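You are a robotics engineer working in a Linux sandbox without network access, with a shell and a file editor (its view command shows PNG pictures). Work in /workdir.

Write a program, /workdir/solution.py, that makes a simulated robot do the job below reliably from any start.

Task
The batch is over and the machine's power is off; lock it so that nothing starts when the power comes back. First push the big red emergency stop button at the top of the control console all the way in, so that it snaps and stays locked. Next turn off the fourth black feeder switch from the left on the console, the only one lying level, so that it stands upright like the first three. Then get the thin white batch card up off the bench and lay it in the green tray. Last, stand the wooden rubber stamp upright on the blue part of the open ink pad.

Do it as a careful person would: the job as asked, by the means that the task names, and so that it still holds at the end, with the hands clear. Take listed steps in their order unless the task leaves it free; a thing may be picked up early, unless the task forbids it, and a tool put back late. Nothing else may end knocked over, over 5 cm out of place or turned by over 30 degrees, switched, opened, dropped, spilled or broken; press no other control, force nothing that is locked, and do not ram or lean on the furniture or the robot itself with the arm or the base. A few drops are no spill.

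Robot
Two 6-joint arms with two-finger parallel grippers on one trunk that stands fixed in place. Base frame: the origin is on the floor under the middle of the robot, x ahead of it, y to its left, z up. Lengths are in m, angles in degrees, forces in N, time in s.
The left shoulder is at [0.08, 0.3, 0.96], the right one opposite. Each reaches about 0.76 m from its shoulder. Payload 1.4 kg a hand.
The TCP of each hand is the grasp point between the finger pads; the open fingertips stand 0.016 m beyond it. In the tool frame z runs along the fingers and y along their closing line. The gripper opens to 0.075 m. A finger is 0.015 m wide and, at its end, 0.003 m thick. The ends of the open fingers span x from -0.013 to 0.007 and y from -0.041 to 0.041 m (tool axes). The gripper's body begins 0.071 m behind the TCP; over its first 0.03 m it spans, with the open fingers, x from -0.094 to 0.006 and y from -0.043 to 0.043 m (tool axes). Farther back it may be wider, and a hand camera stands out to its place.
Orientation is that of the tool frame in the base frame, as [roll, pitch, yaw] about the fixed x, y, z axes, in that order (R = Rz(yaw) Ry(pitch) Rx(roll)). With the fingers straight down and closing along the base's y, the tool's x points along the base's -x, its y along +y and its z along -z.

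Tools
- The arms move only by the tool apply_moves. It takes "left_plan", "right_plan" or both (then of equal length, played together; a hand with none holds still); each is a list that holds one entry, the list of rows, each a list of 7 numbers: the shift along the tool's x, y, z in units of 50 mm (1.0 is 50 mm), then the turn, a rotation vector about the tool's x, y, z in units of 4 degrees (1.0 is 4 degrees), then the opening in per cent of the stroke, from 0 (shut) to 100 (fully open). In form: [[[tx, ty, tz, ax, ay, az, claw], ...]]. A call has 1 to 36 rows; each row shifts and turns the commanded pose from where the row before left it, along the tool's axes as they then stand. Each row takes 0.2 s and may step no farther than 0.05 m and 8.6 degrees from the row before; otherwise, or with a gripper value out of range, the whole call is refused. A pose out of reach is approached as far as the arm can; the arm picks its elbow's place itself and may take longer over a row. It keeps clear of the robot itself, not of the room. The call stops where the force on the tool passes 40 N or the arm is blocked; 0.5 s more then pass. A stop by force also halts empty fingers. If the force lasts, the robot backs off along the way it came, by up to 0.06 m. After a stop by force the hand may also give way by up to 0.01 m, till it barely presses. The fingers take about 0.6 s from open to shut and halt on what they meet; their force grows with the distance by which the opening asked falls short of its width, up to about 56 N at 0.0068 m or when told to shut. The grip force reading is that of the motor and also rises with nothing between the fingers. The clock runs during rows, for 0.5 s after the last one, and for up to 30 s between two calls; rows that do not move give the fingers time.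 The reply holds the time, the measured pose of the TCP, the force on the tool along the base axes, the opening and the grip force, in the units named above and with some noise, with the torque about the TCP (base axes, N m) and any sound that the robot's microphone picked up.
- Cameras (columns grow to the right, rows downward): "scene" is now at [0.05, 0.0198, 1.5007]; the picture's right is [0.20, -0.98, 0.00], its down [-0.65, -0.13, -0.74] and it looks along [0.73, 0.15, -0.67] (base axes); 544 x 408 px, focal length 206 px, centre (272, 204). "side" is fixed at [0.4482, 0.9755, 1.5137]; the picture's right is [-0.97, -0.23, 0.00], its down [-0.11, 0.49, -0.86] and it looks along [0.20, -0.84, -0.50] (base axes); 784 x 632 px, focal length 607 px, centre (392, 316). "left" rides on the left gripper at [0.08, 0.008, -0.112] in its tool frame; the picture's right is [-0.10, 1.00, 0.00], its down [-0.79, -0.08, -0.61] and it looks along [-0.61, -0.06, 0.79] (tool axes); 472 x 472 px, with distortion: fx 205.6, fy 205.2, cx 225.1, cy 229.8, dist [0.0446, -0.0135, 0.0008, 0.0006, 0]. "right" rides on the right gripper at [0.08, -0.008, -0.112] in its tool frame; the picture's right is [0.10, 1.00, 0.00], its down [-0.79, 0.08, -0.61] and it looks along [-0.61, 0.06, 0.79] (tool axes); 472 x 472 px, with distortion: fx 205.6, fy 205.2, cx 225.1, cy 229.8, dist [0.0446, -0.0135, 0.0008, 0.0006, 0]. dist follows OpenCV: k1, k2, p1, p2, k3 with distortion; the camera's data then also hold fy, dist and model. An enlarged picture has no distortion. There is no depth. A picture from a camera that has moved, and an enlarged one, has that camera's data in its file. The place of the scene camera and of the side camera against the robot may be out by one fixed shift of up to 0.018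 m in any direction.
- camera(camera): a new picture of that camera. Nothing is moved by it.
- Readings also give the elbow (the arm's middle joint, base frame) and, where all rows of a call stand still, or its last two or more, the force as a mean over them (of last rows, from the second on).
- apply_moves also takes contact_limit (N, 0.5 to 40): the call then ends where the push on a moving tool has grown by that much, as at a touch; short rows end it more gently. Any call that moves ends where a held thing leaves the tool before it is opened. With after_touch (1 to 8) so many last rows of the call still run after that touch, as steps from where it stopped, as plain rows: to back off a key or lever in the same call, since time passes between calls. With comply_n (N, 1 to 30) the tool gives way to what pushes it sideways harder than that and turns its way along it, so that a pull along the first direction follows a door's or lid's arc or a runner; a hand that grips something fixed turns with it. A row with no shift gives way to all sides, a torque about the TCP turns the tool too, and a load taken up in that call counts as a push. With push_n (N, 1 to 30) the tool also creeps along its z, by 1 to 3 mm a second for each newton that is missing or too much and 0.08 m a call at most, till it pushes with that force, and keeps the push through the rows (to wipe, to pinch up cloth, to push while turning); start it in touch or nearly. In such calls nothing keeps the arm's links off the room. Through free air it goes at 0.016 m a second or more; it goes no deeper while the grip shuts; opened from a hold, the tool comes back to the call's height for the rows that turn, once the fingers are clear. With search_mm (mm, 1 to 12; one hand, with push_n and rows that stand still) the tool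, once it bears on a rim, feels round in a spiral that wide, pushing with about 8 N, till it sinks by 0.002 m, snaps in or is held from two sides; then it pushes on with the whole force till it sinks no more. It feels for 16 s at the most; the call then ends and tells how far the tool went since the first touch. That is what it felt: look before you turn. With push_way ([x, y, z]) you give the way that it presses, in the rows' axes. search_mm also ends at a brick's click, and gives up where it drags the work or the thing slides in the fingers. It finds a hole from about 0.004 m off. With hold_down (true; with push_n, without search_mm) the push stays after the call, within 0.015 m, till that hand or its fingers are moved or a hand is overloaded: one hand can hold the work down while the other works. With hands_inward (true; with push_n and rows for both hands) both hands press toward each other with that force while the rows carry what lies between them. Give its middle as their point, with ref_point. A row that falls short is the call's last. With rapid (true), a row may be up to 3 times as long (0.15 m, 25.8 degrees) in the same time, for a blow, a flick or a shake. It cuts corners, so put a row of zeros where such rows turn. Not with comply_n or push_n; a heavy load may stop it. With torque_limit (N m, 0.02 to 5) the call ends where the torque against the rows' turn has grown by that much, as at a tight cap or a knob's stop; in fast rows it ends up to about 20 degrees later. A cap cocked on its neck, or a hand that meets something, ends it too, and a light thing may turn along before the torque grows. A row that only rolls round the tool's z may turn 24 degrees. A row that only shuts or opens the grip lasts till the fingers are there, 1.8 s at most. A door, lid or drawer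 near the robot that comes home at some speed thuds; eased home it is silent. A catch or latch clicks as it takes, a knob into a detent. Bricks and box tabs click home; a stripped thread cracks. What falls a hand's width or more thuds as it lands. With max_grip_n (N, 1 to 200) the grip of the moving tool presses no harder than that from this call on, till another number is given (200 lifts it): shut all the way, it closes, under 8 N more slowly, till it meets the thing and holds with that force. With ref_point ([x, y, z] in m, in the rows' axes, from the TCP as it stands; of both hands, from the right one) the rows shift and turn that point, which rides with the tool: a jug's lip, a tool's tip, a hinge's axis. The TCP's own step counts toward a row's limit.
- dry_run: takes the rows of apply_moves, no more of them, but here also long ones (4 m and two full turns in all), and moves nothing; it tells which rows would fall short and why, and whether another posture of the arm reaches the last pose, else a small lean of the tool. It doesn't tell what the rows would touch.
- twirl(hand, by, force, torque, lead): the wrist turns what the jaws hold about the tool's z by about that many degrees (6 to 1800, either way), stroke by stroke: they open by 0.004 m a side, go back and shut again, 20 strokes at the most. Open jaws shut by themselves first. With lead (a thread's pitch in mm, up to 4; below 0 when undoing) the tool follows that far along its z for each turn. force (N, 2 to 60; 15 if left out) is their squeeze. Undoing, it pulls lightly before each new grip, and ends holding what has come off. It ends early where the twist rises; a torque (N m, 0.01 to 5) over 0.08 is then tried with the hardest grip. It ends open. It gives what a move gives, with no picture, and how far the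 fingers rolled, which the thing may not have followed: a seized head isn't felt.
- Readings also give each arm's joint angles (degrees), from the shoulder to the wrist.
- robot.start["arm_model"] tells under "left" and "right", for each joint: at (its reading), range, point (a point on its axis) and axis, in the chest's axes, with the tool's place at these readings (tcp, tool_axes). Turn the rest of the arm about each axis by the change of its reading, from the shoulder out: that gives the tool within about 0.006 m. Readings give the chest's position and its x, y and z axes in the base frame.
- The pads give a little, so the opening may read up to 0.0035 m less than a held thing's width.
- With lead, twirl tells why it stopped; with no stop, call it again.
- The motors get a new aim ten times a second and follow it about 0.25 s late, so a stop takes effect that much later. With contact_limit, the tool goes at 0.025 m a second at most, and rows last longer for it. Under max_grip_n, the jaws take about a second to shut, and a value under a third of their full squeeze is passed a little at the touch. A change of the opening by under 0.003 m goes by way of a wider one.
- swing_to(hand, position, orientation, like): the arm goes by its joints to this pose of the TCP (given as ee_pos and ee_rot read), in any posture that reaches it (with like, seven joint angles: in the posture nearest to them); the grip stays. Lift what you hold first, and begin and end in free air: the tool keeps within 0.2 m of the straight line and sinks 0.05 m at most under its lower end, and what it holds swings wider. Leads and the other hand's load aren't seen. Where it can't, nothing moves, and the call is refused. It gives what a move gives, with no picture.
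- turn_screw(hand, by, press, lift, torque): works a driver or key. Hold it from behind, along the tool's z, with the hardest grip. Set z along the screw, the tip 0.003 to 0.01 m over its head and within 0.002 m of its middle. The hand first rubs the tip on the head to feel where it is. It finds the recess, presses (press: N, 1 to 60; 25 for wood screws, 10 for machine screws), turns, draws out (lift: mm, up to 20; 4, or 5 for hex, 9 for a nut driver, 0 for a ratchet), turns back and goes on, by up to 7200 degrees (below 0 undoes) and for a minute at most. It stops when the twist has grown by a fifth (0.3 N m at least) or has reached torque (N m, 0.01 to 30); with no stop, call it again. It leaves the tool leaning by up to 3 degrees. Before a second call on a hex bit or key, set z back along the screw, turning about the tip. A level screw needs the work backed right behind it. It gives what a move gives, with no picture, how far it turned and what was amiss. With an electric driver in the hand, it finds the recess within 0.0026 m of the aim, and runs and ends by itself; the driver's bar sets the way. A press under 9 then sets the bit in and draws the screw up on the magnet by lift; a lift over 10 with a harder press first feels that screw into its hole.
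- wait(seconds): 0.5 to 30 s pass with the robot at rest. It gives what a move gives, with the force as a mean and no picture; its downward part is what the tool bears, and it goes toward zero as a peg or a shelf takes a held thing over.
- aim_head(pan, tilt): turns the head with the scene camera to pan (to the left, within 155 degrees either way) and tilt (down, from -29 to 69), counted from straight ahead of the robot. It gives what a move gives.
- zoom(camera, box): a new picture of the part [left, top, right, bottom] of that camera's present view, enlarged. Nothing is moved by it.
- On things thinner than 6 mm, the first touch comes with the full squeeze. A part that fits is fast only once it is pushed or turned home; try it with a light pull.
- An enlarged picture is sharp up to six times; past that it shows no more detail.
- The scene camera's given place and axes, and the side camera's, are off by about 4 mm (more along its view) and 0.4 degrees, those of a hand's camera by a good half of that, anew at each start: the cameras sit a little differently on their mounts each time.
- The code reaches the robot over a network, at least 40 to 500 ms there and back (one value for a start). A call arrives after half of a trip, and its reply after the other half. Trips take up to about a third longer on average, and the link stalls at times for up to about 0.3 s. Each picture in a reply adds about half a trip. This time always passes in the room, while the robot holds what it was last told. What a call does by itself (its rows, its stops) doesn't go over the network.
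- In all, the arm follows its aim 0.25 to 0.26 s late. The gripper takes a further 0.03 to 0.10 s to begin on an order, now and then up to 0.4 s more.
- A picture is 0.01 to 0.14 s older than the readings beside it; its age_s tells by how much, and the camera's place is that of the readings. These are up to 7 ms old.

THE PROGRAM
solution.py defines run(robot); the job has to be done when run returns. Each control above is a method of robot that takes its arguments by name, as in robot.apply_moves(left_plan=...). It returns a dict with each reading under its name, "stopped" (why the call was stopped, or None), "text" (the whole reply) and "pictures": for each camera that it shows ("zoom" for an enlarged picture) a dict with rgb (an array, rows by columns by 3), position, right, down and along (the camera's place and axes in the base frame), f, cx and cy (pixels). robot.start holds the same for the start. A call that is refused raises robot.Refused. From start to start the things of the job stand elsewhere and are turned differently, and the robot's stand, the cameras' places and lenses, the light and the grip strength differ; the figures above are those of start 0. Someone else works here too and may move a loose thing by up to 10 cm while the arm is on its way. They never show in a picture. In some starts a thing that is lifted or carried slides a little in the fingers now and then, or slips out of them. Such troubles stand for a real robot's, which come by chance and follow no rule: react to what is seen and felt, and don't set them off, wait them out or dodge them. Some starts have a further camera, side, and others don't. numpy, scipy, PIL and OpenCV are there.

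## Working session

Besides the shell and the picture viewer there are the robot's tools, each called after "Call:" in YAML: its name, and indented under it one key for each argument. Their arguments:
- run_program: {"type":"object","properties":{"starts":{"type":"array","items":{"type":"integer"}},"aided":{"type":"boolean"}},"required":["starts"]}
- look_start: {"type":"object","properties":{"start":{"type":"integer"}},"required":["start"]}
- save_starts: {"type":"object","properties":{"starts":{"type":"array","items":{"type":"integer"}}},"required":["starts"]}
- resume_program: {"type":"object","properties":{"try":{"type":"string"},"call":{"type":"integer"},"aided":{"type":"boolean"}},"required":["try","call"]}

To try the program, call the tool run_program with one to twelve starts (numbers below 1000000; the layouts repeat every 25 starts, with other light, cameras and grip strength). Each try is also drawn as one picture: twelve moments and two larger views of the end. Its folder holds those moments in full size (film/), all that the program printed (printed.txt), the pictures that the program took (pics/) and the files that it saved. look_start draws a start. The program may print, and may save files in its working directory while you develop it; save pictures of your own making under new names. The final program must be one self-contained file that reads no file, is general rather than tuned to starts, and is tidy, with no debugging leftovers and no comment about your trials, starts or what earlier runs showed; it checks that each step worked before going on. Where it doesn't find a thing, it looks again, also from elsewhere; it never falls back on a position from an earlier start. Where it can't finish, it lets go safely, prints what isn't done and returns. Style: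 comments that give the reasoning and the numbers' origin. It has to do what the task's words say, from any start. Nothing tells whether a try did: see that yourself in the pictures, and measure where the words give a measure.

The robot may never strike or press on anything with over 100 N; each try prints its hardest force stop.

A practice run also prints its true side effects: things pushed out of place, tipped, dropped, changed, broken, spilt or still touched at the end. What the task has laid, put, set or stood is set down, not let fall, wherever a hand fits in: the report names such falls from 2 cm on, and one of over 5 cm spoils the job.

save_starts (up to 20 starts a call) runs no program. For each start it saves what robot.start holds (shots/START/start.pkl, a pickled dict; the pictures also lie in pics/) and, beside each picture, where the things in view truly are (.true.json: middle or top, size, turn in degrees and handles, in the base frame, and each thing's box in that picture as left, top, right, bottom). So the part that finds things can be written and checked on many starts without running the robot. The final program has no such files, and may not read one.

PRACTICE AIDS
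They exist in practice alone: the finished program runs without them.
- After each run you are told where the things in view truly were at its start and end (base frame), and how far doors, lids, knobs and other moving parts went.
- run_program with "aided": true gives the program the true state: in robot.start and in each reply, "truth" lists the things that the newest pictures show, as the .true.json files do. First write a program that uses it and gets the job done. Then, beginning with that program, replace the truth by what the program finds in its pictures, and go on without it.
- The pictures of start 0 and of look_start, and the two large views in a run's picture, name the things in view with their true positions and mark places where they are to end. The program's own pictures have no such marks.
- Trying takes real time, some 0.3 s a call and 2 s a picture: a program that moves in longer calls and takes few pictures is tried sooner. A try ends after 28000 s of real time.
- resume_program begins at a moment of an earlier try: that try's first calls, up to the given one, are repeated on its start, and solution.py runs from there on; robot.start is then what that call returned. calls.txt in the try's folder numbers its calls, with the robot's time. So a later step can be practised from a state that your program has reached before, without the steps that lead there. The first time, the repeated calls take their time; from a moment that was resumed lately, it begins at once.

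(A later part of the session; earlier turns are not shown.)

```bash
cd /workdir && cat src/a_geometry.py src/b_vision.py src/c_things.py
```

```text
"""Lock the console, lay the batch card in the tray and stand the stamp on the ink pad.

The head camera finds the console, which is fixed to the bench and so gives the bench's
height, level and front edge; then it finds the loose things. The arms lie up to 25 mm and
5 degrees from where they are read, mostly as steady offsets of the joints, so every look
through a hand camera also updates an estimate of these offsets. Each step is checked in a
new picture and tried again if it did not work.

Lengths are in m and angles in degrees. Sizes of things were measured in enlarged pictures.
"""
import itertools

import cv2
import numpy as np
from scipy import ndimage
from scipy.sparse.csgraph import dijkstra
from scipy.spatial.transform import Rotation

UP = np.array([0.0, 0.0, 1.0])


class Trouble(Exception):
    """An attempt went wrong; the step may be tried again."""


# ---------------------------------------------------------------------------- geometry

def turn_about(axis, degrees):
    """Rotation matrix about axis 0, 1 or 2; a stack of them for an array of angles."""
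    angle = np.radians(degrees)
    i, j = (axis + 1) % 3, (axis + 2) % 3
    m = np.zeros(np.shape(angle) + (3, 3))
    m[..., axis, axis] = 1
    m[..., i, i] = m[..., j, j] = np.cos(angle)
    m[..., j, i] = np.sin(angle)
    m[..., i, j] = -np.sin(angle)
    return m


def rx(degrees):
    return turn_about(0, degrees)


def ry(degrees):
    return turn_about(1, degrees)


def rz(degrees):
    return turn_about(2, degrees)


def wrap(degrees, period=360.0):
    return (degrees + period / 2) % period - period / 2


def heading(vector):
    x, y = np.moveaxis(vector, -1, 0)[:2]
    return np.degrees(np.arctan2(y, x))


def apply(matrices, vectors):
    return (matrices @ np.asarray(vectors, float)[..., None])[..., 0]


def combinations(*values):
    """One array for each argument; together they run through all combinations."""
    return [grid.ravel() for grid in np.meshgrid(*values, indexing="ij")]


def box(xs, ys, zs):
    return np.array(list(itertools.product(xs, ys, zs)), float)


BALL = np.array([d / np.linalg.norm(d) for d in box(*[(-1, 0, 1)] * 3) if d.any()])


def padded(points, margin):
    return (points[:, None] + margin * BALL).reshape(-1, 3)


class Pose:
    """A frame with origin p and axes R (columns), or a stack of such frames.

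    Calling it maps local points outward.
    """

    def __init__(self, p=np.zeros(3), R=np.eye(3)):
        stack = np.broadcast_shapes(np.shape(p)[:-1], np.shape(R)[:-2])
        self.p = np.broadcast_to(np.asarray(p, float), stack + (3,))
        self.R = np.broadcast_to(np.asarray(R, float), stack + (3, 3))

    def __call__(self, local):
        origin = self.p[..., None, :] if np.ndim(local) > 1 else self.p
        return origin + np.asarray(local, float) @ np.swapaxes(self.R, -1, -2)

    def __getitem__(self, index):
        return Pose(self.p[index], self.R[index])

    def __mul__(self, other):
        return Pose(self.p + apply(self.R, other.p), self.R @ other.R)

    def inverse(self):
        back = np.swapaxes(self.R, -1, -2)
        return Pose(-apply(back, self.p), back)

    def local(self, points):
        return (np.asarray(points, float) - self.p) @ self.R

    def shifted(self, by):
        return Pose(self.p + by, self.R)

    def nudged(self, step):
        """Moved by a shift and a rotation vector (radians), both along the outer axes."""
        return Pose(self.p + step[:3], Rotation.from_rotvec(step[3:]).as_matrix() @ self.R)

    def minus(self, start):
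        """The step that nudges start onto this pose."""
        turn = Rotation.from_matrix(self.R @ start.R.T).as_rotvec()
        return np.concatenate([self.p - start.p, turn])

    def gap(self, other):
        """Distance and angle to another pose."""
        step = self.minus(other)
        return np.linalg.norm(step[:3]), np.degrees(np.linalg.norm(step[3:]))

    @property
    def yaw(self):
        return heading(self.R[..., 0])


def between(start, end, step, turn):
    """Poses along the straight way from start to end, at most step and turn apart."""
    distance, angle = end.gap(start)
    count = int(max(1, np.ceil(distance / step), np.ceil(angle / turn)))
    whole = end.minus(start)
    return [start.nudged(whole * k / count) for k in range(1, count + 1)]


def spread(shift, turn):
    """Six standard deviations from those of a shift (m) and a turn (degrees)."""
    return np.concatenate([np.broadcast_to(shift, 3), np.radians(np.broadcast_to(turn, 3))])


# ---------------------------------------------------------------------------- pictures

# For each colour: how far it leads the other channels, and that lead (as a part of the
# brightness) on grey surroundings and at the least on the thing itself.
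COLOURS = {
    "red": (lambda r, g, b: r - 1.25 * np.maximum(g, b), 0.0, 0.45),
    "yellow": (lambda r, g, b: np.minimum(r, g) - b - np.abs(r - g), 0.05, 0.4),
    "orange": (lambda r, g, b: r - b, 0.1, 0.65),
    "wood": (lambda r, g, b: r - b, 0.08, 0.42),
    "green": (lambda r, g, b: g - np.maximum(r, b), 0.06, 0.36),
    "blue": (lambda r, g, b: b - np.maximum(r, g), 0.06, 0.36),
}


class View:
    """A picture with its camera; hidden marks the pixels that the robot itself covers."""

    def __init__(self, picture):
        self.rgb = np.asarray(picture["rgb"])
        self.height, self.width = self.rgb.shape[:2]
        axes = np.array([picture[k] for k in ("right", "down", "along")], float).T
        self.pose = Pose(picture["position"], Rotation.from_matrix(axes).as_matrix())
        self.f = np.array([picture["f"], picture.get("fy", picture["f"])], float)
        self.centre = np.array([picture["cx"], picture["cy"]], float) - 0.5
        self.dist = np.asarray(picture.get("dist", np.zeros(5)), float)
        self.hidden = np.zeros((self.height, self.width), bool)
        self.maps = {}

    def distort(self, xy):
        k1, k2, p1, p2, k3 = self.dist
        x, y = xy[..., 0], xy[..., 1]
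        r2 = np.minimum(x * x + y * y, 3.0)  # the polynomial folds back beyond the corners
        k = 1 + r2 * (k1 + r2 * (k2 + r2 * k3))
        return np.stack([x * k + 2 * p1 * x * y + p2 * (r2 + 2 * x * x),
                         y * k + 2 * p2 * x * y + p1 * (r2 + 2 * y * y)], -1)

    def project(self, points):
        c = self.pose.local(points)
        xy = np.clip(c[..., :2] / np.maximum(c[..., 2:], 1e-4), -8, 8)
        return self.distort(xy) * self.f + self.centre

    def ray(self, pixels):
        xy = seen = (np.asarray(pixels, float) - self.centre) / self.f
        for _ in range(6):
            xy = xy + seen - self.distort(xy)
        return np.concatenate([xy, np.ones_like(xy[..., :1])], -1) @ self.pose.R.T

    def shows(self, pixels):
        u, v = np.round(np.moveaxis(pixels, -1, 0)).astype(int)
        inside = (u >= 0) & (v >= 0) & (u < self.width) & (v < self.height)
        return inside & ~self.hidden[np.clip(v, 0, self.height - 1), np.clip(u, 0, self.width - 1)]

    def covered(self, points):
        """The pixels that a convex body covers."""
        mask = np.zeros(self.hidden.shape, np.uint8)
        if self.pose.local(points)[:, 2].max() > 0:
            hull = cv2.convexHull(np.round(self.project(points)).astype(np.int32))
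            cv2.fillConvexPoly(mask, hull, 1)
        return mask > 0

    def hide(self, points):
        self.hidden |= self.covered(points)

    def balanced(self):
        """The picture scaled so that the grey bench and panel are (1, 1, 1) in any light."""
        if "balanced" not in self.maps:
            image = cv2.GaussianBlur(self.rgb.astype(np.float32) / 255, (0, 0), 0.7)
            top, low = image.max(2), image.min(2)
            grey = (top - low < 0.25 * top) & (top > 0.2) & ~self.hidden
            tint = np.median(image[grey], 0) if grey.sum() > 500 else np.full(3, 0.8)
            self.maps["balanced"] = image / tint.astype(np.float32)
        return self.maps["balanced"]

    def share(self, colour):
        """A map that is about 1 higher on that colour than beside it."""
        if colour not in self.maps:
            image = self.balanced()
            top = image.max(2)
            if colour == "pale":  # the card is only 5 to 20 % brighter than the bench
                level = 4 * np.log(image.mean(2) + 0.06)
            elif colour == "paper":  # inside the tray, whatever is not green
                level = 1 - np.minimum(self.share("green"), 1)
            elif colour == "ink":
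                level = -2 * image.mean(2)
            elif colour == "dark":
                level = np.clip((0.85 - top) / 0.45, 0, 1.5)
            else:
                lead, none, full = COLOURS[colour]
                level = lead(*np.moveaxis(image, 2, 0)) / (top + 0.08)
                level = np.clip((level - none) / (full - none), 0, 1.5)
            self.maps[colour] = level.astype(np.float32)
        return self.maps[colour]

    def blobs(self, colour, least):
        """Centres of the patches of a colour that have at least so many pixels."""
        mask = (self.share(colour) > 0.6) & ~self.hidden
        _, _, stats, centres = cv2.connectedComponentsWithStats(mask.astype(np.uint8))
        return centres[1:][stats[1:, cv2.CC_STAT_AREA] >= least]


def sample(image, pixels):
    uv = np.asarray(pixels, np.float32)
    return cv2.remap(image, uv[..., 0], uv[..., 1], cv2.INTER_LINEAR,
                     borderMode=cv2.BORDER_REPLICATE)


def outline(view, pose, parts):
    """Points every 4 px round a thing's parts: part number, place on the thing, normal.

    A part is (colour, corners of a convex body, layer). Its rim does not count where it
    runs through a part of the same or a higher layer.
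    """
    hulls = {}
    for k, (_, points, _) in enumerate(parts):
        if view.pose.local(pose(points))[:, 2].min() > 0.02:
            uv = view.project(pose(points)).astype(np.float32)
            order = cv2.convexHull(uv, returnPoints=False)[:, 0]
            if len(order) > 2:
                order = np.append(order, order[0])
                hulls[k] = points[order], uv[order]
    found = [(np.zeros(0, int), np.zeros((0, 3)), np.zeros((0, 2)))]
    for k, (corners, uv) in hulls.items():
        sides = np.diff(uv.astype(float), axis=0)
        lengths = np.linalg.norm(sides, axis=1)
        ends = np.cumsum(lengths)
        count = int(np.clip(ends[-1] / 4, 10, 80))
        at = (np.arange(count) + 0.5) * ends[-1] / count
        i = np.searchsorted(ends, at)
        back = ((ends[i] - at) / lengths[i])[:, None]
        local = corners[i] * back + corners[i + 1] * (1 - back)
        pixels = view.project(pose(local))
        normals = sides[i, ::-1] * [1, -1] / lengths[i, None]
        normals *= np.sign(((pixels - uv.mean(0)) * normals).sum(1))[:, None]
        keep = view.shows(pixels)
        for j, (_, other) in hulls.items():
            overlap = (other.max(0) > uv.min(0)).all() and (other.min(0) < uv.max(0)).all()
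            if j != k and overlap and parts[j][2] >= parts[k][2]:
                keep &= [cv2.pointPolygonTest(other, tuple(p), True) < -1 for p in pixels]
        found.append((np.full(keep.sum(), k), local[keep], normals[keep]))
    return [np.concatenate(column) for column in zip(*found)]


def find_edges(view, colour, pixels, normals, reach):
    """How far along each normal (px) the colour ends; nan where no such edge is in reach."""
    steps = np.arange(-reach - 2, reach + 2.1, 0.5)
    lines = pixels[:, None] + steps[:, None] * normals[:, None]
    profile = sample(view.share(colour), lines)
    fall = -ndimage.gaussian_filter1d(profile, 2.0, axis=1, order=1, mode="nearest")
    before, inner, after = fall[:, :-2], fall[:, 1:-1], fall[:, 2:]
    # A full step falls by about 0.13 a sample; a fifth of that stands clear of the grain.
    peak = (inner > 0.025) & (inner >= before) & (inner > after)
    peak &= ndimage.minimum_filter1d(view.shows(lines), 9, axis=1)[:, 1:-1]
    i = np.argmax(peak * np.tanh(inner / 0.12) * np.exp(-0.5 * (steps[1:-1] / reach) ** 2), 1)
    a, b, c = (values[np.arange(len(i)), i] for values in (before, inner, after))
    offset = steps[i + 1] + 0.25 * (a - c) / np.minimum(a - 2 * b + c, -1e-6)
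    return np.where(peak.any(1), offset, np.nan)


class Fit:
    """A thing's pose, pulled from a guess onto its edges in a picture.

    agree is the part of the outline in view that found its edge within 1.5 px or 2 mm, count
    the number of those points, and information the inverse covariance that they give the pose.
    """

    def __init__(self, view, parts, guess, prior, sigma, reaches=(10, 7, 4, 3, 3)):
        self.view, self.pose = view, guess
        self.agree, self.count, self.information = 0.0, 0, np.zeros((6, 6))
        for reach in reaches:
            self.part, self.local, self.normals = outline(view, self.pose, parts)
            if len(self.part) < 12:
                self.agree, self.count = 0.0, 0
                return
            pixels = view.project(self.pose(self.local))
            colours = np.array([parts[k][0] for k in self.part])
            offset = np.zeros(len(pixels))
            for colour in set(colours):
                own = colours == colour
                offset[own] = find_edges(view, colour, pixels[own], self.normals[own], reach)
            found = np.isfinite(offset)
            self.target = (pixels * self.normals).sum(1) + np.nan_to_num(offset)
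            for tolerance in (reach / 2, reach / 3, reach / 4):
                miss = self.miss(self.pose)
                slope = np.array([self.miss(self.pose.nudged(step)) - miss
                                  for step in 1e-5 * np.eye(6)]).T / 1e-5
                # Neighbouring points share their errors, so each counts as good to 3 px.
                weight = found / (1 + (miss / tolerance) ** 2) / 3.0 ** 2
                self.information = slope.T @ (weight[:, None] * slope)
                pull = slope.T @ (weight * miss) + self.pose.minus(prior) / sigma ** 2
                step = np.linalg.solve(self.information + np.diag(sigma ** -2.0), pull)
                self.pose = self.pose.nudged(-step)
            scale = view.f[0] / np.linalg.norm(self.pose.p - view.pose.p)
            self.close = found & (np.abs(self.miss(self.pose)) < max(1.5, 0.002 * scale))
            self.agree, self.count = self.close.mean(), self.close.sum()

    def miss(self, pose):
        return (self.view.project(pose(self.local)) * self.normals).sum(1) - self.target


# ---------------------------------------------------------------------------- the console
# Its frame starts on the panel, on the emergency stop's axis: x in, y left, z up.

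BENCH_Z, BENCH_FRONT, BENCH_LEFT = -0.295, -0.488, 0.36
CAP_FACE, CAP_TRAVEL = -0.042, 0.008
PANEL = box((-0.04, 0), (-0.07, 0.35), (-0.29, 0.06))
FEEDERS = [(0.295, -0.16), (0.229, -0.16), (0.163, -0.16), (0.097, -0.16)]  # from the left

# Patches of colour by which the console is first picked out.
MARKS = [("red", (-0.035, 0, 0)), ("yellow", (0, 0, 0)), ("blue", (-0.01, 0.295, -0.09)),
         ("green", (-0.01, 0.229, -0.09)), ("dark", (-0.01, 0.163, -0.09)),
         ("yellow", (-0.01, 0.031, -0.09)), ("dark", (-0.012, 0, -0.16)),
         ("orange", (-0.012, 0.16, -0.243)), ("red", (-0.012, 0.28, -0.243)),
         ("dark", (0, 0.21, 0.01))] + [("dark", (-0.012, y, z)) for y, z in FEEDERS]
MARK_POINTS = np.array([point for _, point in MARKS], float)


def ring(radius, heights):
    """Points round a cylinder about z."""
    a = np.linspace(0, 2 * np.pi, 24, endpoint=False)
    return np.array([(radius * np.cos(t), radius * np.sin(t), z) for z in heights for t in a])


def knob(y, z, radius, depths):
    return ring(radius, depths)[:, [2, 0, 1]] + [0, y, z]


def cap_part(pressed):
    dome = [knob(0, 0, 0.0203 * np.cos(a), [pressed - 0.033 + 0.0124 * np.sin(a)])
            for a in np.radians([-70, -45, -20, 0, 20, 45])]
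    return "red", np.vstack(dome), 1


def switch_parts(place, turn):
    """A feeder switch: a round foot and a bar that stands upright at turn 0."""
    bar = box((-0.024, -0.006), (-0.004, 0.004), (-0.0145, 0.0145)) @ rx(turn).T + [0, *place]
    return [("dark", knob(*place, 0.015, (-0.006, 0)), 0), ("dark", bar, 0)]


def console_parts(pressed, turn):
    parts = [cap_part(pressed), *switch_parts(FEEDERS[3], turn),
             ("dark", box((-0.003, 0), (0.106, 0.3145), (-0.0195, 0.0394)), 0),  # display
             ("yellow", knob(0, 0, 0.0338, [-0.001]), 0),
             ("orange", knob(0.16, -0.243, 0.021, (-0.006, 0)), 0),  # air valve and its bar
             ("orange", box((-0.0246, -0.006), (0.139, 0.181), (-0.247, -0.239)), 0)]
    for colour, y in (("blue", 0.295), ("green", 0.229), ("yellow", 0.031)):
        parts.append((colour, knob(y, -0.09, 0.0114, (-0.011, -0.0025)), 0))
    for place in FEEDERS[:3]:
        parts += switch_parts(place, 0)
    return parts


def best_by_marks(view, candidates, least):
    """The candidate console whose marks fall on the most patches, and about how many do."""
    blobs = {colour: view.blobs(colour, least) for colour, _ in MARKS}
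    best = (0.0, None)
    for pose in candidates:
        pixels = view.project(pose(MARK_POINTS))
        near = 0.012 * view.f[0] / np.linalg.norm(pose(MARK_POINTS) - view.pose.p, axis=1)
        score = sum(np.exp(-0.5 * (np.linalg.norm(blobs[colour] - at, axis=1).min() / r) ** 2)
                    for (colour, _), at, r in zip(MARKS, pixels, near) if len(blobs[colour]))
        if score > best[0]:
            best = (score, pose)
    return best


def consoles_anywhere(view):
    """Upright consoles within an arm's reach or so, with the stop on any red patch."""
    for ray in view.ray(view.blobs("red", 8)):
        for distance in np.arange(0.5, 1.3, 0.025):
            cap = view.pose.p + ray / np.linalg.norm(ray) * distance
            for yaw in heading(ray) + np.arange(-60, 61, 6):
                yield Pose(cap - rz(yaw) @ MARK_POINTS[0], rz(yaw))


def consoles_near(view, pose):
    """The console as a camera would see it that is off by up to 15 degrees and 8 %."""
    yield pose
    for (colour, _), point in zip(MARKS, pose(MARK_POINTS)):
        to_mark = point - view.pose.p
        for ray in view.ray(view.blobs(colour, 12)):
            swing = Rotation.align_vectors([ray], [to_mark])[0]
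            if swing.magnitude() < np.radians(15):
                for roll, farther in itertools.product((-5, 0, 5), (-0.08, 0, 0.08)):
                    spin = Rotation.from_rotvec(ray / np.linalg.norm(ray) * np.radians(roll))
                    turn = (spin * swing).as_matrix()
                    offset = pose.p - view.pose.p + farther * to_mark
                    yield Pose(view.pose.p + turn @ offset, turn @ pose.R)


# ---------------------------------------------------------------------------- loose things
# Their frames start on the bench under their middle (the pad's: under the blue part's),
# with x along the long side.

CARD = np.array([0.0635, 0.038])  # half sizes
TRAY, TRAY_HEIGHT, TRAY_FLOOR = np.array([0.0865, 0.057]), 0.04, 0.003
PAD, PAD_TOP = np.array([0.05, 0.031]), 0.014
BLOCK, KNOB_HEIGHT, KNOB_RADIUS = np.array([0.031, 0.016]), 0.0615, 0.0157
STANDING = Pose()
TOPPLED = Pose(BLOCK[1] * UP, rx(90))  # the stamp on its knob and its block's long side


def slab(half, heights):
    return box((-half[0], half[0]), (-half[1], half[1]), heights)


def stamp_parts():
    """The rounded block with its rubber, the pear-shaped knob, and the neck between them."""
    block = np.vstack([slab(BLOCK - 0.003, [0.0005]), slab(BLOCK - 0.004, [0.018]),
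                       slab(BLOCK - [0, 0.0035], (0.0075, 0.014)),
                       slab(BLOCK - [0.0035, 0], (0.0075, 0.014))])
    waist = ring(0.0066, [0.036])
    ball = [ring(KNOB_RADIUS * np.cos(a), [KNOB_HEIGHT + KNOB_RADIUS * np.sin(a)])
            for a in np.radians([-20, 0, 15, 30, 45, 60])]
    return [("wood", block, 0), ("wood", np.vstack(ball + [waist, 0.078 * UP]), 0),
            ("wood", np.vstack([waist, ring(0.0085, [0.018])]), 0)]


PARTS = {
    "card": [("pale", slab(CARD, [0.0005]), 0),
             ("ink", box((-0.044, 0.0115), (0.0155, 0.0272), [0.0005]), 1),  # its two words
             ("ink", box((0.0178, 0.044), (0.0155, 0.0272), [0.0005]), 1)],
    "laid card": [("paper", slab(CARD, [0.0005]), 0)],
    "tray": [("green", slab(TRAY, (0, TRAY_HEIGHT)), 0),
             ("green", slab(TRAY + [0, 0.006], (0.038, TRAY_HEIGHT)), 0)],  # with its lips
    "pad": [("blue", slab(PAD, [PAD_TOP]), 0)],
    "stamp": stamp_parts(),
}
# Cell size of the search, and the farthest that the thing's picture reaches from its foot.
SEARCH = {"card": (0.002, 0.085), "laid card": (0.002, 0.085), "tray": (0.004, 0.17),
          "pad": (0.003, 0.08), "stamp": (0.002, 0.16)}


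def stencil(view, pose, bodies, level, cells, step):
    """What convex bodies cover of a level plane, on a grid round the pose."""
    mask = np.zeros((2 * cells + 1,) * 2, np.uint8)
    for points in bodies:
        rays = pose(points) - view.pose.p
        flat = view.pose.p + rays * ((level - view.pose.p[2]) / np.minimum(rays[:, 2:], -1e-3))
        grid = np.clip((flat - pose.p)[:, :2] / step + cells, -1000, 1000)
        hull = cv2.convexHull(np.round(grid * 16).astype(np.int32))
        cv2.fillConvexPoly(mask, hull, 255, cv2.LINE_AA, 4)
    return mask.astype(np.float32) / 255


def grown(mask, cells):
    return cv2.dilate(mask, cv2.getStructuringElement(cv2.MORPH_ELLIPSE, (2 * cells + 1,) * 2))


def mean_under(image, mask):
    return cv2.matchTemplate(image, mask, cv2.TM_CCORR) / max(mask.sum(), 1)


def search(view, kind, stances, radius, allowed):
    """Slide a thing's shape over the picture laid flat on the bench.

    stances are poses at one place, turned differently. Gives the best score (about 0.7
    for a thing in full view) and its pose, within radius of that place.
    """
    parts, (step, extent), centre = PARTS[kind], SEARCH[kind], stances[0].p
    cells = int(extent / step)
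    ticks = step * np.arange(-cells - int(radius / step), cells + int(radius / step) + 1)
    places = centre + np.stack([*np.meshgrid(ticks, ticks), np.zeros((len(ticks),) * 2)], -1)
    pixels = view.project(places)
    seen = view.shows(pixels).astype(np.float32)
    places = places[cells:-cells, cells:-cells]
    barred = ~allowed(places)
    blur = max(0.1, 0.4 * step * view.f[0] / np.linalg.norm(centre - view.pose.p))

    def flat(image):
        return sample(cv2.GaussianBlur(image, (0, 0), blur), pixels)

    if kind == "card":
        # In bright light the card's rim vanishes, so go by its print on clean paper.
        light = flat(view.balanced().min(2))
        paper = cv2.morphologyEx(light, cv2.MORPH_CLOSE, np.ones((9, 9), np.uint8))
        ink = np.clip((1 - light / (paper + 0.02)) / 0.3, 0, 1) * seen
        bench = np.median(paper[cells:-cells, cells:-cells][~barred]) if (~barred).any() else 1
        unclean = np.maximum(ink, np.clip((0.85 - paper / np.float32(bench)) / 0.2, 0, 1) * seen)
        shade = np.log(paper + 0.02)
    else:
        colour = flat(np.minimum(view.share(parts[0][0]), 1)) * seen
    best = (-1.0, None)
    for stance in stances:
        whole = stencil(view, stance, [p for _, p, _ in parts], centre[2], cells, step)
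        beyond = grown(whole, 3) - whole
        if kind == "card":
            words = stencil(view, stance, [p for _, p, _ in parts[1:]], centre[2], cells, step)
            blank = whole - np.minimum(whole, grown(words, 1))
            rim = mean_under(shade, whole * grown(1 - whole, 3)) - mean_under(shade, beyond)
            inked = mean_under(ink, words)  # letters fill about half of a word; a shadow all
            score = (1.3 * np.minimum(inked, 0.4 + 0.2 * inked) - 2.5 * mean_under(unclean, blank)
                     + np.clip(2 * rim, -0.1, 0.15) - 0.3 * mean_under(1 - seen, whole))
        else:
            score = (mean_under(colour, whole) - mean_under(colour, beyond)
                     + 0.25 * mean_under(1 - seen, whole))
        score[barred] = -1
        i = np.unravel_index(np.argmax(score), score.shape)
        if score[i] > best[0]:
            best = (float(score[i]), Pose(places[i], stance.R))
    return best
```

```bash
cd /workdir && cat src/d_arm.py
```

```text
# ---------------------------------------------------------------------------- the arms
# Link lengths and ranges are those of robot.start["arm_model"], without its dummy joint.

SHOULDER, UPPER_ARM, WRIST_LINK = 0.02, 0.264, 0.074
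FOREARM, HAND = np.array([-0.06, 0.0, 0.245]), np.array([0.044, 0.0, 0.1662])
LOWEST = np.array([-148.0, -88, 2, -88, 2, -118])
HIGHEST = np.array([173.0, 118, 175, 88, 178, 118])
STROKE, FINGERTIP = 0.075, np.array([-0.003, 0.0, 0.016])
# Friction leaves each joint this far behind its command, whichever way it last moved.
FRICTION_LAG = np.array([0.22, 0.65, 0.38, 0.28, 0.3, 0.26])
STIFFNESS = np.radians([80, 80, 80, 20, 15, 10])  # N m a degree
# Folded and swung outward: clear of the bench and out of the head camera's way.
PARKED = np.array([-95.0, -15, 105, 70, 90, 0])
NO_LOAD = np.zeros((0, 4))
# Unknown at first: six joint offsets (degrees), the arm's shift against the head camera's
# world (up to 18 mm) and the hand camera's shift on its mount (about 2 mm).
FIRST_DOUBT = np.diag(np.square([1, 2, 2.5, 3.5, 2.5, 2.5] + [0.008] * 3 + [0.002] * 3))


def hand_balls(width, side):
    """Spheres (x, y, z, radius) round the hand in the tool frame; the fingertips come first."""
    y = width / 2
    pairs = [(-0.003, y + 0.002, 0.008, 0.009), (-0.008, y + 0.004, -0.014, 0.014),
             (-0.012, y + 0.008, -0.04, 0.02), (-0.04, y + 0.006, -0.05, 0.018),
             (-0.014, y + 0.008, -0.066, 0.022), (-0.07, y + 0.004, -0.07, 0.022),
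             (-0.018, 0.025, -0.086, 0.026), (-0.072, 0.025, -0.086, 0.026)]
    motors = [(-0.044, 0, -0.125, 0.036), (-0.044, 0, -0.166, 0.04)]
    camera = [(0.035, 0, -0.118, 0.014), (0.08, -0.008 * side, -0.112, 0.02)]
    return np.array([(x, s * y, z, r) for x, y, z, r in pairs for s in (1, -1)] + motors + camera)


def hand_shells(width):
    """Convex shells round fingers and body, close enough to mask them in the hand's picture."""
    y = width / 2
    finger = np.vstack([box((-0.014, 0.008), (y - 0.002, y + 0.005), [0.018]),
                        box((-0.07, 0.008), (y - 0.002, y + 0.028), (-0.052, -0.071))])
    return [finger, finger * [1, -1, 1], box((-0.094, 0.008), (-0.046, 0.046), (-0.068, -0.092)),
            box((-0.08, -0.005), (-0.032, 0.032), (-0.09, -0.15))]


class Arm:
    """One arm. Its poses and joints are the true ones, as far as its camera has shown them."""

    def __init__(self, robot, name):
        self.robot, self.name = robot, name
        self.side = -1 if name == "left" else 1
        self.base = np.array([0.06, -0.3 * self.side, 0.96])
        self.errors, self.doubt = np.zeros(12), FIRST_DOUBT.copy()
        self.read(robot.start)
        self.checked_at = self.joints
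        self.aim, self.aim_known = self.reading, False  # the commanded pose
        self.droop, self.way = np.zeros(6), np.zeros(6)
        self.opening = self.width
        self.holds, self.load = None, NO_LOAD  # the thing in the hand and spheres round it
        self.way_back = None  # poses and opening with which that can be put back
        self.tried = []  # postures of earlier attempts

    # ---- kinematics

    def chain(self, q):
        """Elbow, wrist, wrist link's axes, hand's root, TCP and tool axes for joint angles q."""
        a, b, c, d, e, f = np.moveaxis(np.asarray(q, float), -1, 0)
        plane = rz(self.side * a)
        elbow = self.base + plane[..., 0] * SHOULDER + (plane @ ry(b))[..., 2] * UPPER_ARM
        wrist = elbow + plane @ ry(b + c) @ FOREARM
        link = plane @ ry(b + c + d)
        root = wrist + link[..., 2] * WRIST_LINK
        axes = link @ rx(self.side * (e - 90)) @ rz(self.side * f)
        return elbow, wrist, link, root, root + axes @ HAND, axes

    def forward(self, q):
        return Pose(*self.chain(q)[-2:])

    def backward(self, pose):
        """The joint angles of poses, nan where too far; the elbow only bends one way."""
        root = pose(-HAND) - self.base
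        azimuth = heading(root)
        axes = rz(-azimuth) @ pose.R
        pitch = wrap(np.degrees(np.arctan2(axes[..., 0, 2], axes[..., 2, 2])) - 120) + 120
        swing = -np.degrees(np.arcsin(np.clip(axes[..., 1, 2], -1, 1)))
        roll = heading((rx(-swing) @ ry(-pitch) @ axes)[..., 0])
        wrist = apply(rz(-azimuth), root) - ry(pitch)[..., 2] * WRIST_LINK
        out, up = wrist[..., 0] - SHOULDER, wrist[..., 2]
        lower = np.linalg.norm(FOREARM)
        cosine = (out ** 2 + up ** 2 - UPPER_ARM ** 2 - lower ** 2) / (2 * UPPER_ARM * lower)
        bend = np.arccos(np.where(np.abs(cosine) > 1, np.nan, cosine))
        shoulder = np.degrees(np.arctan2(out, up)
                              - np.arctan2(lower * np.sin(bend), UPPER_ARM + lower * cosine))
        elbow = np.degrees(bend - np.arctan2(FOREARM[0], FOREARM[2]))
        return np.stack([self.side * azimuth, shoulder, elbow, pitch - shoulder - elbow,
                         90 + self.side * swing, self.side * roll], -1)

    def solve(self, pose):
        return self.backward(pose.shifted(-self.errors[6:9]))

    def leeway(self, q):
        """Degrees left to the nearest joint limit; the elbow is straight at 14."""
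        q = np.asarray(q) - self.errors[:6]
        least = np.minimum(np.minimum(q - LOWEST, HIGHEST - q).min(-1), (q[..., 2] - 14) / 2)
        return np.nan_to_num(least, nan=-90.0)

    @property
    def joints(self):
        return self.read_joints + self.errors[:6]

    @property
    def pose(self):
        return self.forward(self.joints).shifted(self.errors[6:9])

    def balls(self, q, width, load):
        """Centres (posture, sphere, xyz) and radii of spheres round hand, load and links."""
        elbow, wrist, link, root, tcp, axes = self.chain(np.atleast_2d(q))
        hand = np.vstack([hand_balls(width, self.side), load])
        links = [(root - 0.062 * link[..., 0], 0.04), (wrist, 0.045), (elbow, 0.05)]
        links += [(wrist + t * (elbow - wrist), 0.036) for t in (0.25, 0.5, 0.75)]
        links += [(self.base + t * (elbow - self.base), 0.04) for t in (0.3, 0.65)]
        centres = np.concatenate([tcp[:, None] + hand[:, :3] @ np.swapaxes(axes, 1, 2),
                                  np.stack([centre for centre, _ in links], 1)], 1)
        return centres + self.errors[6:9], np.append(hand[:, 3], [r for _, r in links])

    # ---- calibration

    def camera_pose(self, mount, errors):
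        tool = self.forward(self.read_joints + errors[:6]).shifted(errors[6:9])
        return tool * mount.shifted(errors[9:])

    def linearise(self, fit, sigma, change=0):
        """Where a fit lies with changed errors, its slope by them, and its covariance."""
        seen, errors = fit.view.pose.inverse() * fit.pose, self.errors + change
        here = self.camera_pose(fit.view.mount, errors) * seen
        slope = np.array([(self.camera_pose(fit.view.mount, errors + step) * seen).minus(here)
                          for step in 1e-5 * np.eye(12)]).T / 1e-5
        noise = np.linalg.inv(fit.information + np.diag(spread(1.0, 60) ** -2.0))
        return here, slope, slope @ self.doubt @ slope.T + noise + np.diag(sigma ** 2)

    def surprise(self, fit, truly, sigma):
        """By how many standard deviations a thing is seen off its place and turn on the bench."""
        flat = [0, 1, 5]
        miss = truly.minus(fit.pose)[flat]
        covariance = self.linearise(fit, sigma)[2][np.ix_(flat, flat)]
        return np.sqrt(miss @ np.linalg.solve(covariance, miss))

    def learn(self, fit, truly, sigma):
        """Kalman update of the errors from a thing seen at fit.pose that is truly elsewhere."""
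        change = np.zeros(12)
        for _ in range(3):
            here, slope, covariance = self.linearise(fit, sigma, change)
            gain = self.doubt @ slope.T @ np.linalg.inv(covariance)
            change = gain @ (truly.minus(here) + slope @ change)
        self.errors = self.errors + change
        self.doubt -= gain @ slope @ self.doubt
        seen = fit.view.pose.inverse() * fit.pose
        fit.view.pose = self.camera_pose(fit.view.mount, self.errors)
        return fit.view.pose * seen

    def view(self, box=None, hide_load=True):
        """A picture of the hand camera, or of a part of it enlarged."""
        # Sag and play change with the posture: by about a degree a joint over a wide move.
        moved = min(np.abs(self.joints - self.checked_at).sum(), 300)
        self.doubt[:6, :6] += np.eye(6) * (0.01 + 0.004 * moved)
        self.checked_at = self.joints
        view = View(picture(self.robot, self.name, box))
        view.mount = self.reading.inverse() * view.pose
        view.pose = self.camera_pose(view.mount, self.errors)
        tool = view.pose * view.mount.inverse()
        for shell in hand_shells(self.width):
            view.hide(tool(shell))
        for ball in self.load if hide_load else ():
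            view.hide(tool(ball[:3] + 1.4 * ball[3] * BALL))
        return view

    # ---- motion

    def read(self, reply):
        self.reply = reply
        axes = Rotation.from_euler("xyz", reply[self.name + "_ee_rot"], degrees=True)
        self.reading = Pose(reply[self.name + "_ee_pos"], axes.as_matrix())
        self.read_joints = np.delete(reply[self.name + "_joint angles"], 2).astype(float)
        finer = self.backward(self.reading)  # the joints are only read to 0.1 degrees
        if np.abs(finer - self.read_joints).max() < 0.3:
            self.read_joints = finer
        self.width = reply[self.name + "_width"]
        self.force = np.array(reply[self.name + "_wrist_force"], float)

    def send(self, aims, **options):
        """Command poses, one a row; gives the reason if the robot stopped on the way."""
        for first in range(0, len(aims), 36):
            rows = []
            for aim in aims[first:first + 36]:
                step = self.aim.inverse() * aim
                turn = Rotation.from_matrix(step.R).as_rotvec(degrees=True)
                rows.append([float(v) for v in (*step.p / 0.05, *turn / 4,
                                                np.clip(100 * self.opening / STROKE, 0, 100))])
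                self.aim = aim
            self.read(self.robot.apply_moves(**{self.name + "_plan": [rows]}, **options))
            fell_short = any("out of reach" in key for key in self.reply)
            if self.reply["stopped"] or fell_short:
                # The robot has moved the command itself, to about where the hand stands.
                self.aim, self.aim_known = self.reading, False
                self.droop, self.way = np.zeros(6), np.zeros(6)
            if self.reply["stopped"]:
                if self.holds and "left the tool" in self.reply["stopped"]:
                    lost, self.holds, self.load = self.holds, None, NO_LOAD
                    raise Trouble(f"the {lost} slipped out of the {self.name} hand")
                return self.reply["stopped"]
        return None

    def follow(self, path, free=True, **options):
        """Go through joint angles, commanding each joint ahead by its friction and droop."""
        if np.isnan(path).any():
            raise Trouble(f"the {self.name} arm cannot reach along that way")
        start = last = self.read_joints
        aims, aim = [], self.aim
        for q in np.asarray(path) - self.errors[:6]:
            going = np.abs(q - last) > 0.25  # joints stick and slip by about as much
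            self.way, last = np.where(going, np.sign(q - last), self.way), np.where(going, q, last)
            command = np.clip(q + self.droop + self.way * FRICTION_LAG, LOWEST + 1, HIGHEST - 1)
            aims += between(aim, self.forward(command), 0.045, 8)
            aim = aims[-1]
        stopped = self.send(aims, **options)
        if free and not stopped:
            lag = np.clip(command - self.read_joints - self.way * FRICTION_LAG, -2, 2)
            moved = np.abs(self.read_joints - start) > 0.15
            wanting = (q - self.read_joints) * self.way > 0
            self.droop += 0.7 * (lag - self.droop) * (moved | wanting)
        return stopped

    def line(self, goal, step=0.012, turn=4, start=None, **options):
        """Move straight to a pose, by at most step and turn in each row of 0.2 s."""
        path = [self.solve(pose) for pose in between(start or self.pose, goal, step, turn)]
        if self.leeway(path).min() < 0:
            raise Trouble(f"the {self.name} arm cannot reach along that line")
        return self.follow(path, **options)

    def move(self, goal, **options):
        """A line on which nothing should stop the hand."""
        stopped = self.line(goal, **options)
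        if stopped:
            raise Trouble(f"the {self.name} arm was stopped: {stopped}")

    def settle(self, goal):
        """Correct what friction has left of a move."""
        for _ in range(3):
            distance, angle = goal.gap(self.pose)
            if distance < 0.003 and angle < 1.5:
                return
            self.line(goal)
        self.expect(goal)

    def expect(self, goal):
        if goal.gap(self.pose)[0] > 0.01:
            raise Trouble(f"the {self.name} hand did not get where it was sent")

    def press(self, force, ahead):
        """Lean with the fingertips on a thing, ready to follow if it gives way by so much.

        The joints are springs, so the command winds each up by the torque that it must bear.
        """
        here = self.forward(self.joints)(FINGERTIP)
        levers = [self.forward(self.joints + step)(FINGERTIP) - here for step in 1e-3 * np.eye(6)]
        given = self.solve(self.pose.shifted(ahead))
        wound = (given if self.leeway(given) > 0 else self.joints) + self.droop
        wound += np.array(levers) @ force / np.radians(1e-3) / STIFFNESS
        return self.send(between(self.aim, self.forward(wound - self.errors[:6]), 0.008, 2))

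    def grip(self, opening, **options):
        self.opening = opening
        return self.send([self.aim] * 3, **options)

    def release(self, poses, opening):
        """Let go at the first of the poses and leave by the others."""
        self.holds, self.load, self.way_back = None, NO_LOAD, None
        self.grip(opening)
        for start, end in zip(poses, poses[1:]):
            self.line(end, step=0.004, start=start)

    def renew_aim(self):
        """In free air, make the commanded pose known again by naming it outright."""
        if not self.aim_known:
            aim = self.forward(np.clip(self.read_joints, LOWEST + 1, HIGHEST - 1))
            angles = Rotation.from_matrix(aim.R).as_euler("xyz", degrees=True)
            try:
                self.read(self.robot.swing_to(hand=self.name, position=aim.p.tolist(),
                                              orientation=angles.tolist()))
            except self.robot.Refused:
                return
            self.aim, self.aim_known = aim, True
            self.droop = np.zeros(6)

    def sweep(self, corners, speed=1.0):
        """Move by the joints through the given postures."""
        path = []
        for start, end in zip([self.joints] + corners, corners):
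            fine = np.linspace(start, end, 40)
            tcp, axes = self.chain(fine)[-2:]
            turns = Rotation.from_matrix(axes[1:] @ np.swapaxes(axes[:-1], 1, 2)).magnitude()
            rows = max(np.linalg.norm(np.diff(tcp, axis=0), axis=1).max() / 0.03,
                       np.degrees(turns).max() / 6.5, np.abs(end - start).max() / 39 / 6)
            path += list(np.linspace(start, end, int(39 * rows / speed) + 2)[1:])
        stopped = self.follow(path)
        if stopped:
            raise Trouble(f"the {self.name} arm was stopped on its way: {stopped}")


def picture(robot, camera, box=None):
    if box is None:
        return robot.camera(camera=camera)["pictures"][camera]
    return robot.zoom(camera=camera, box=[int(v) for v in box])["pictures"]["zoom"]
```

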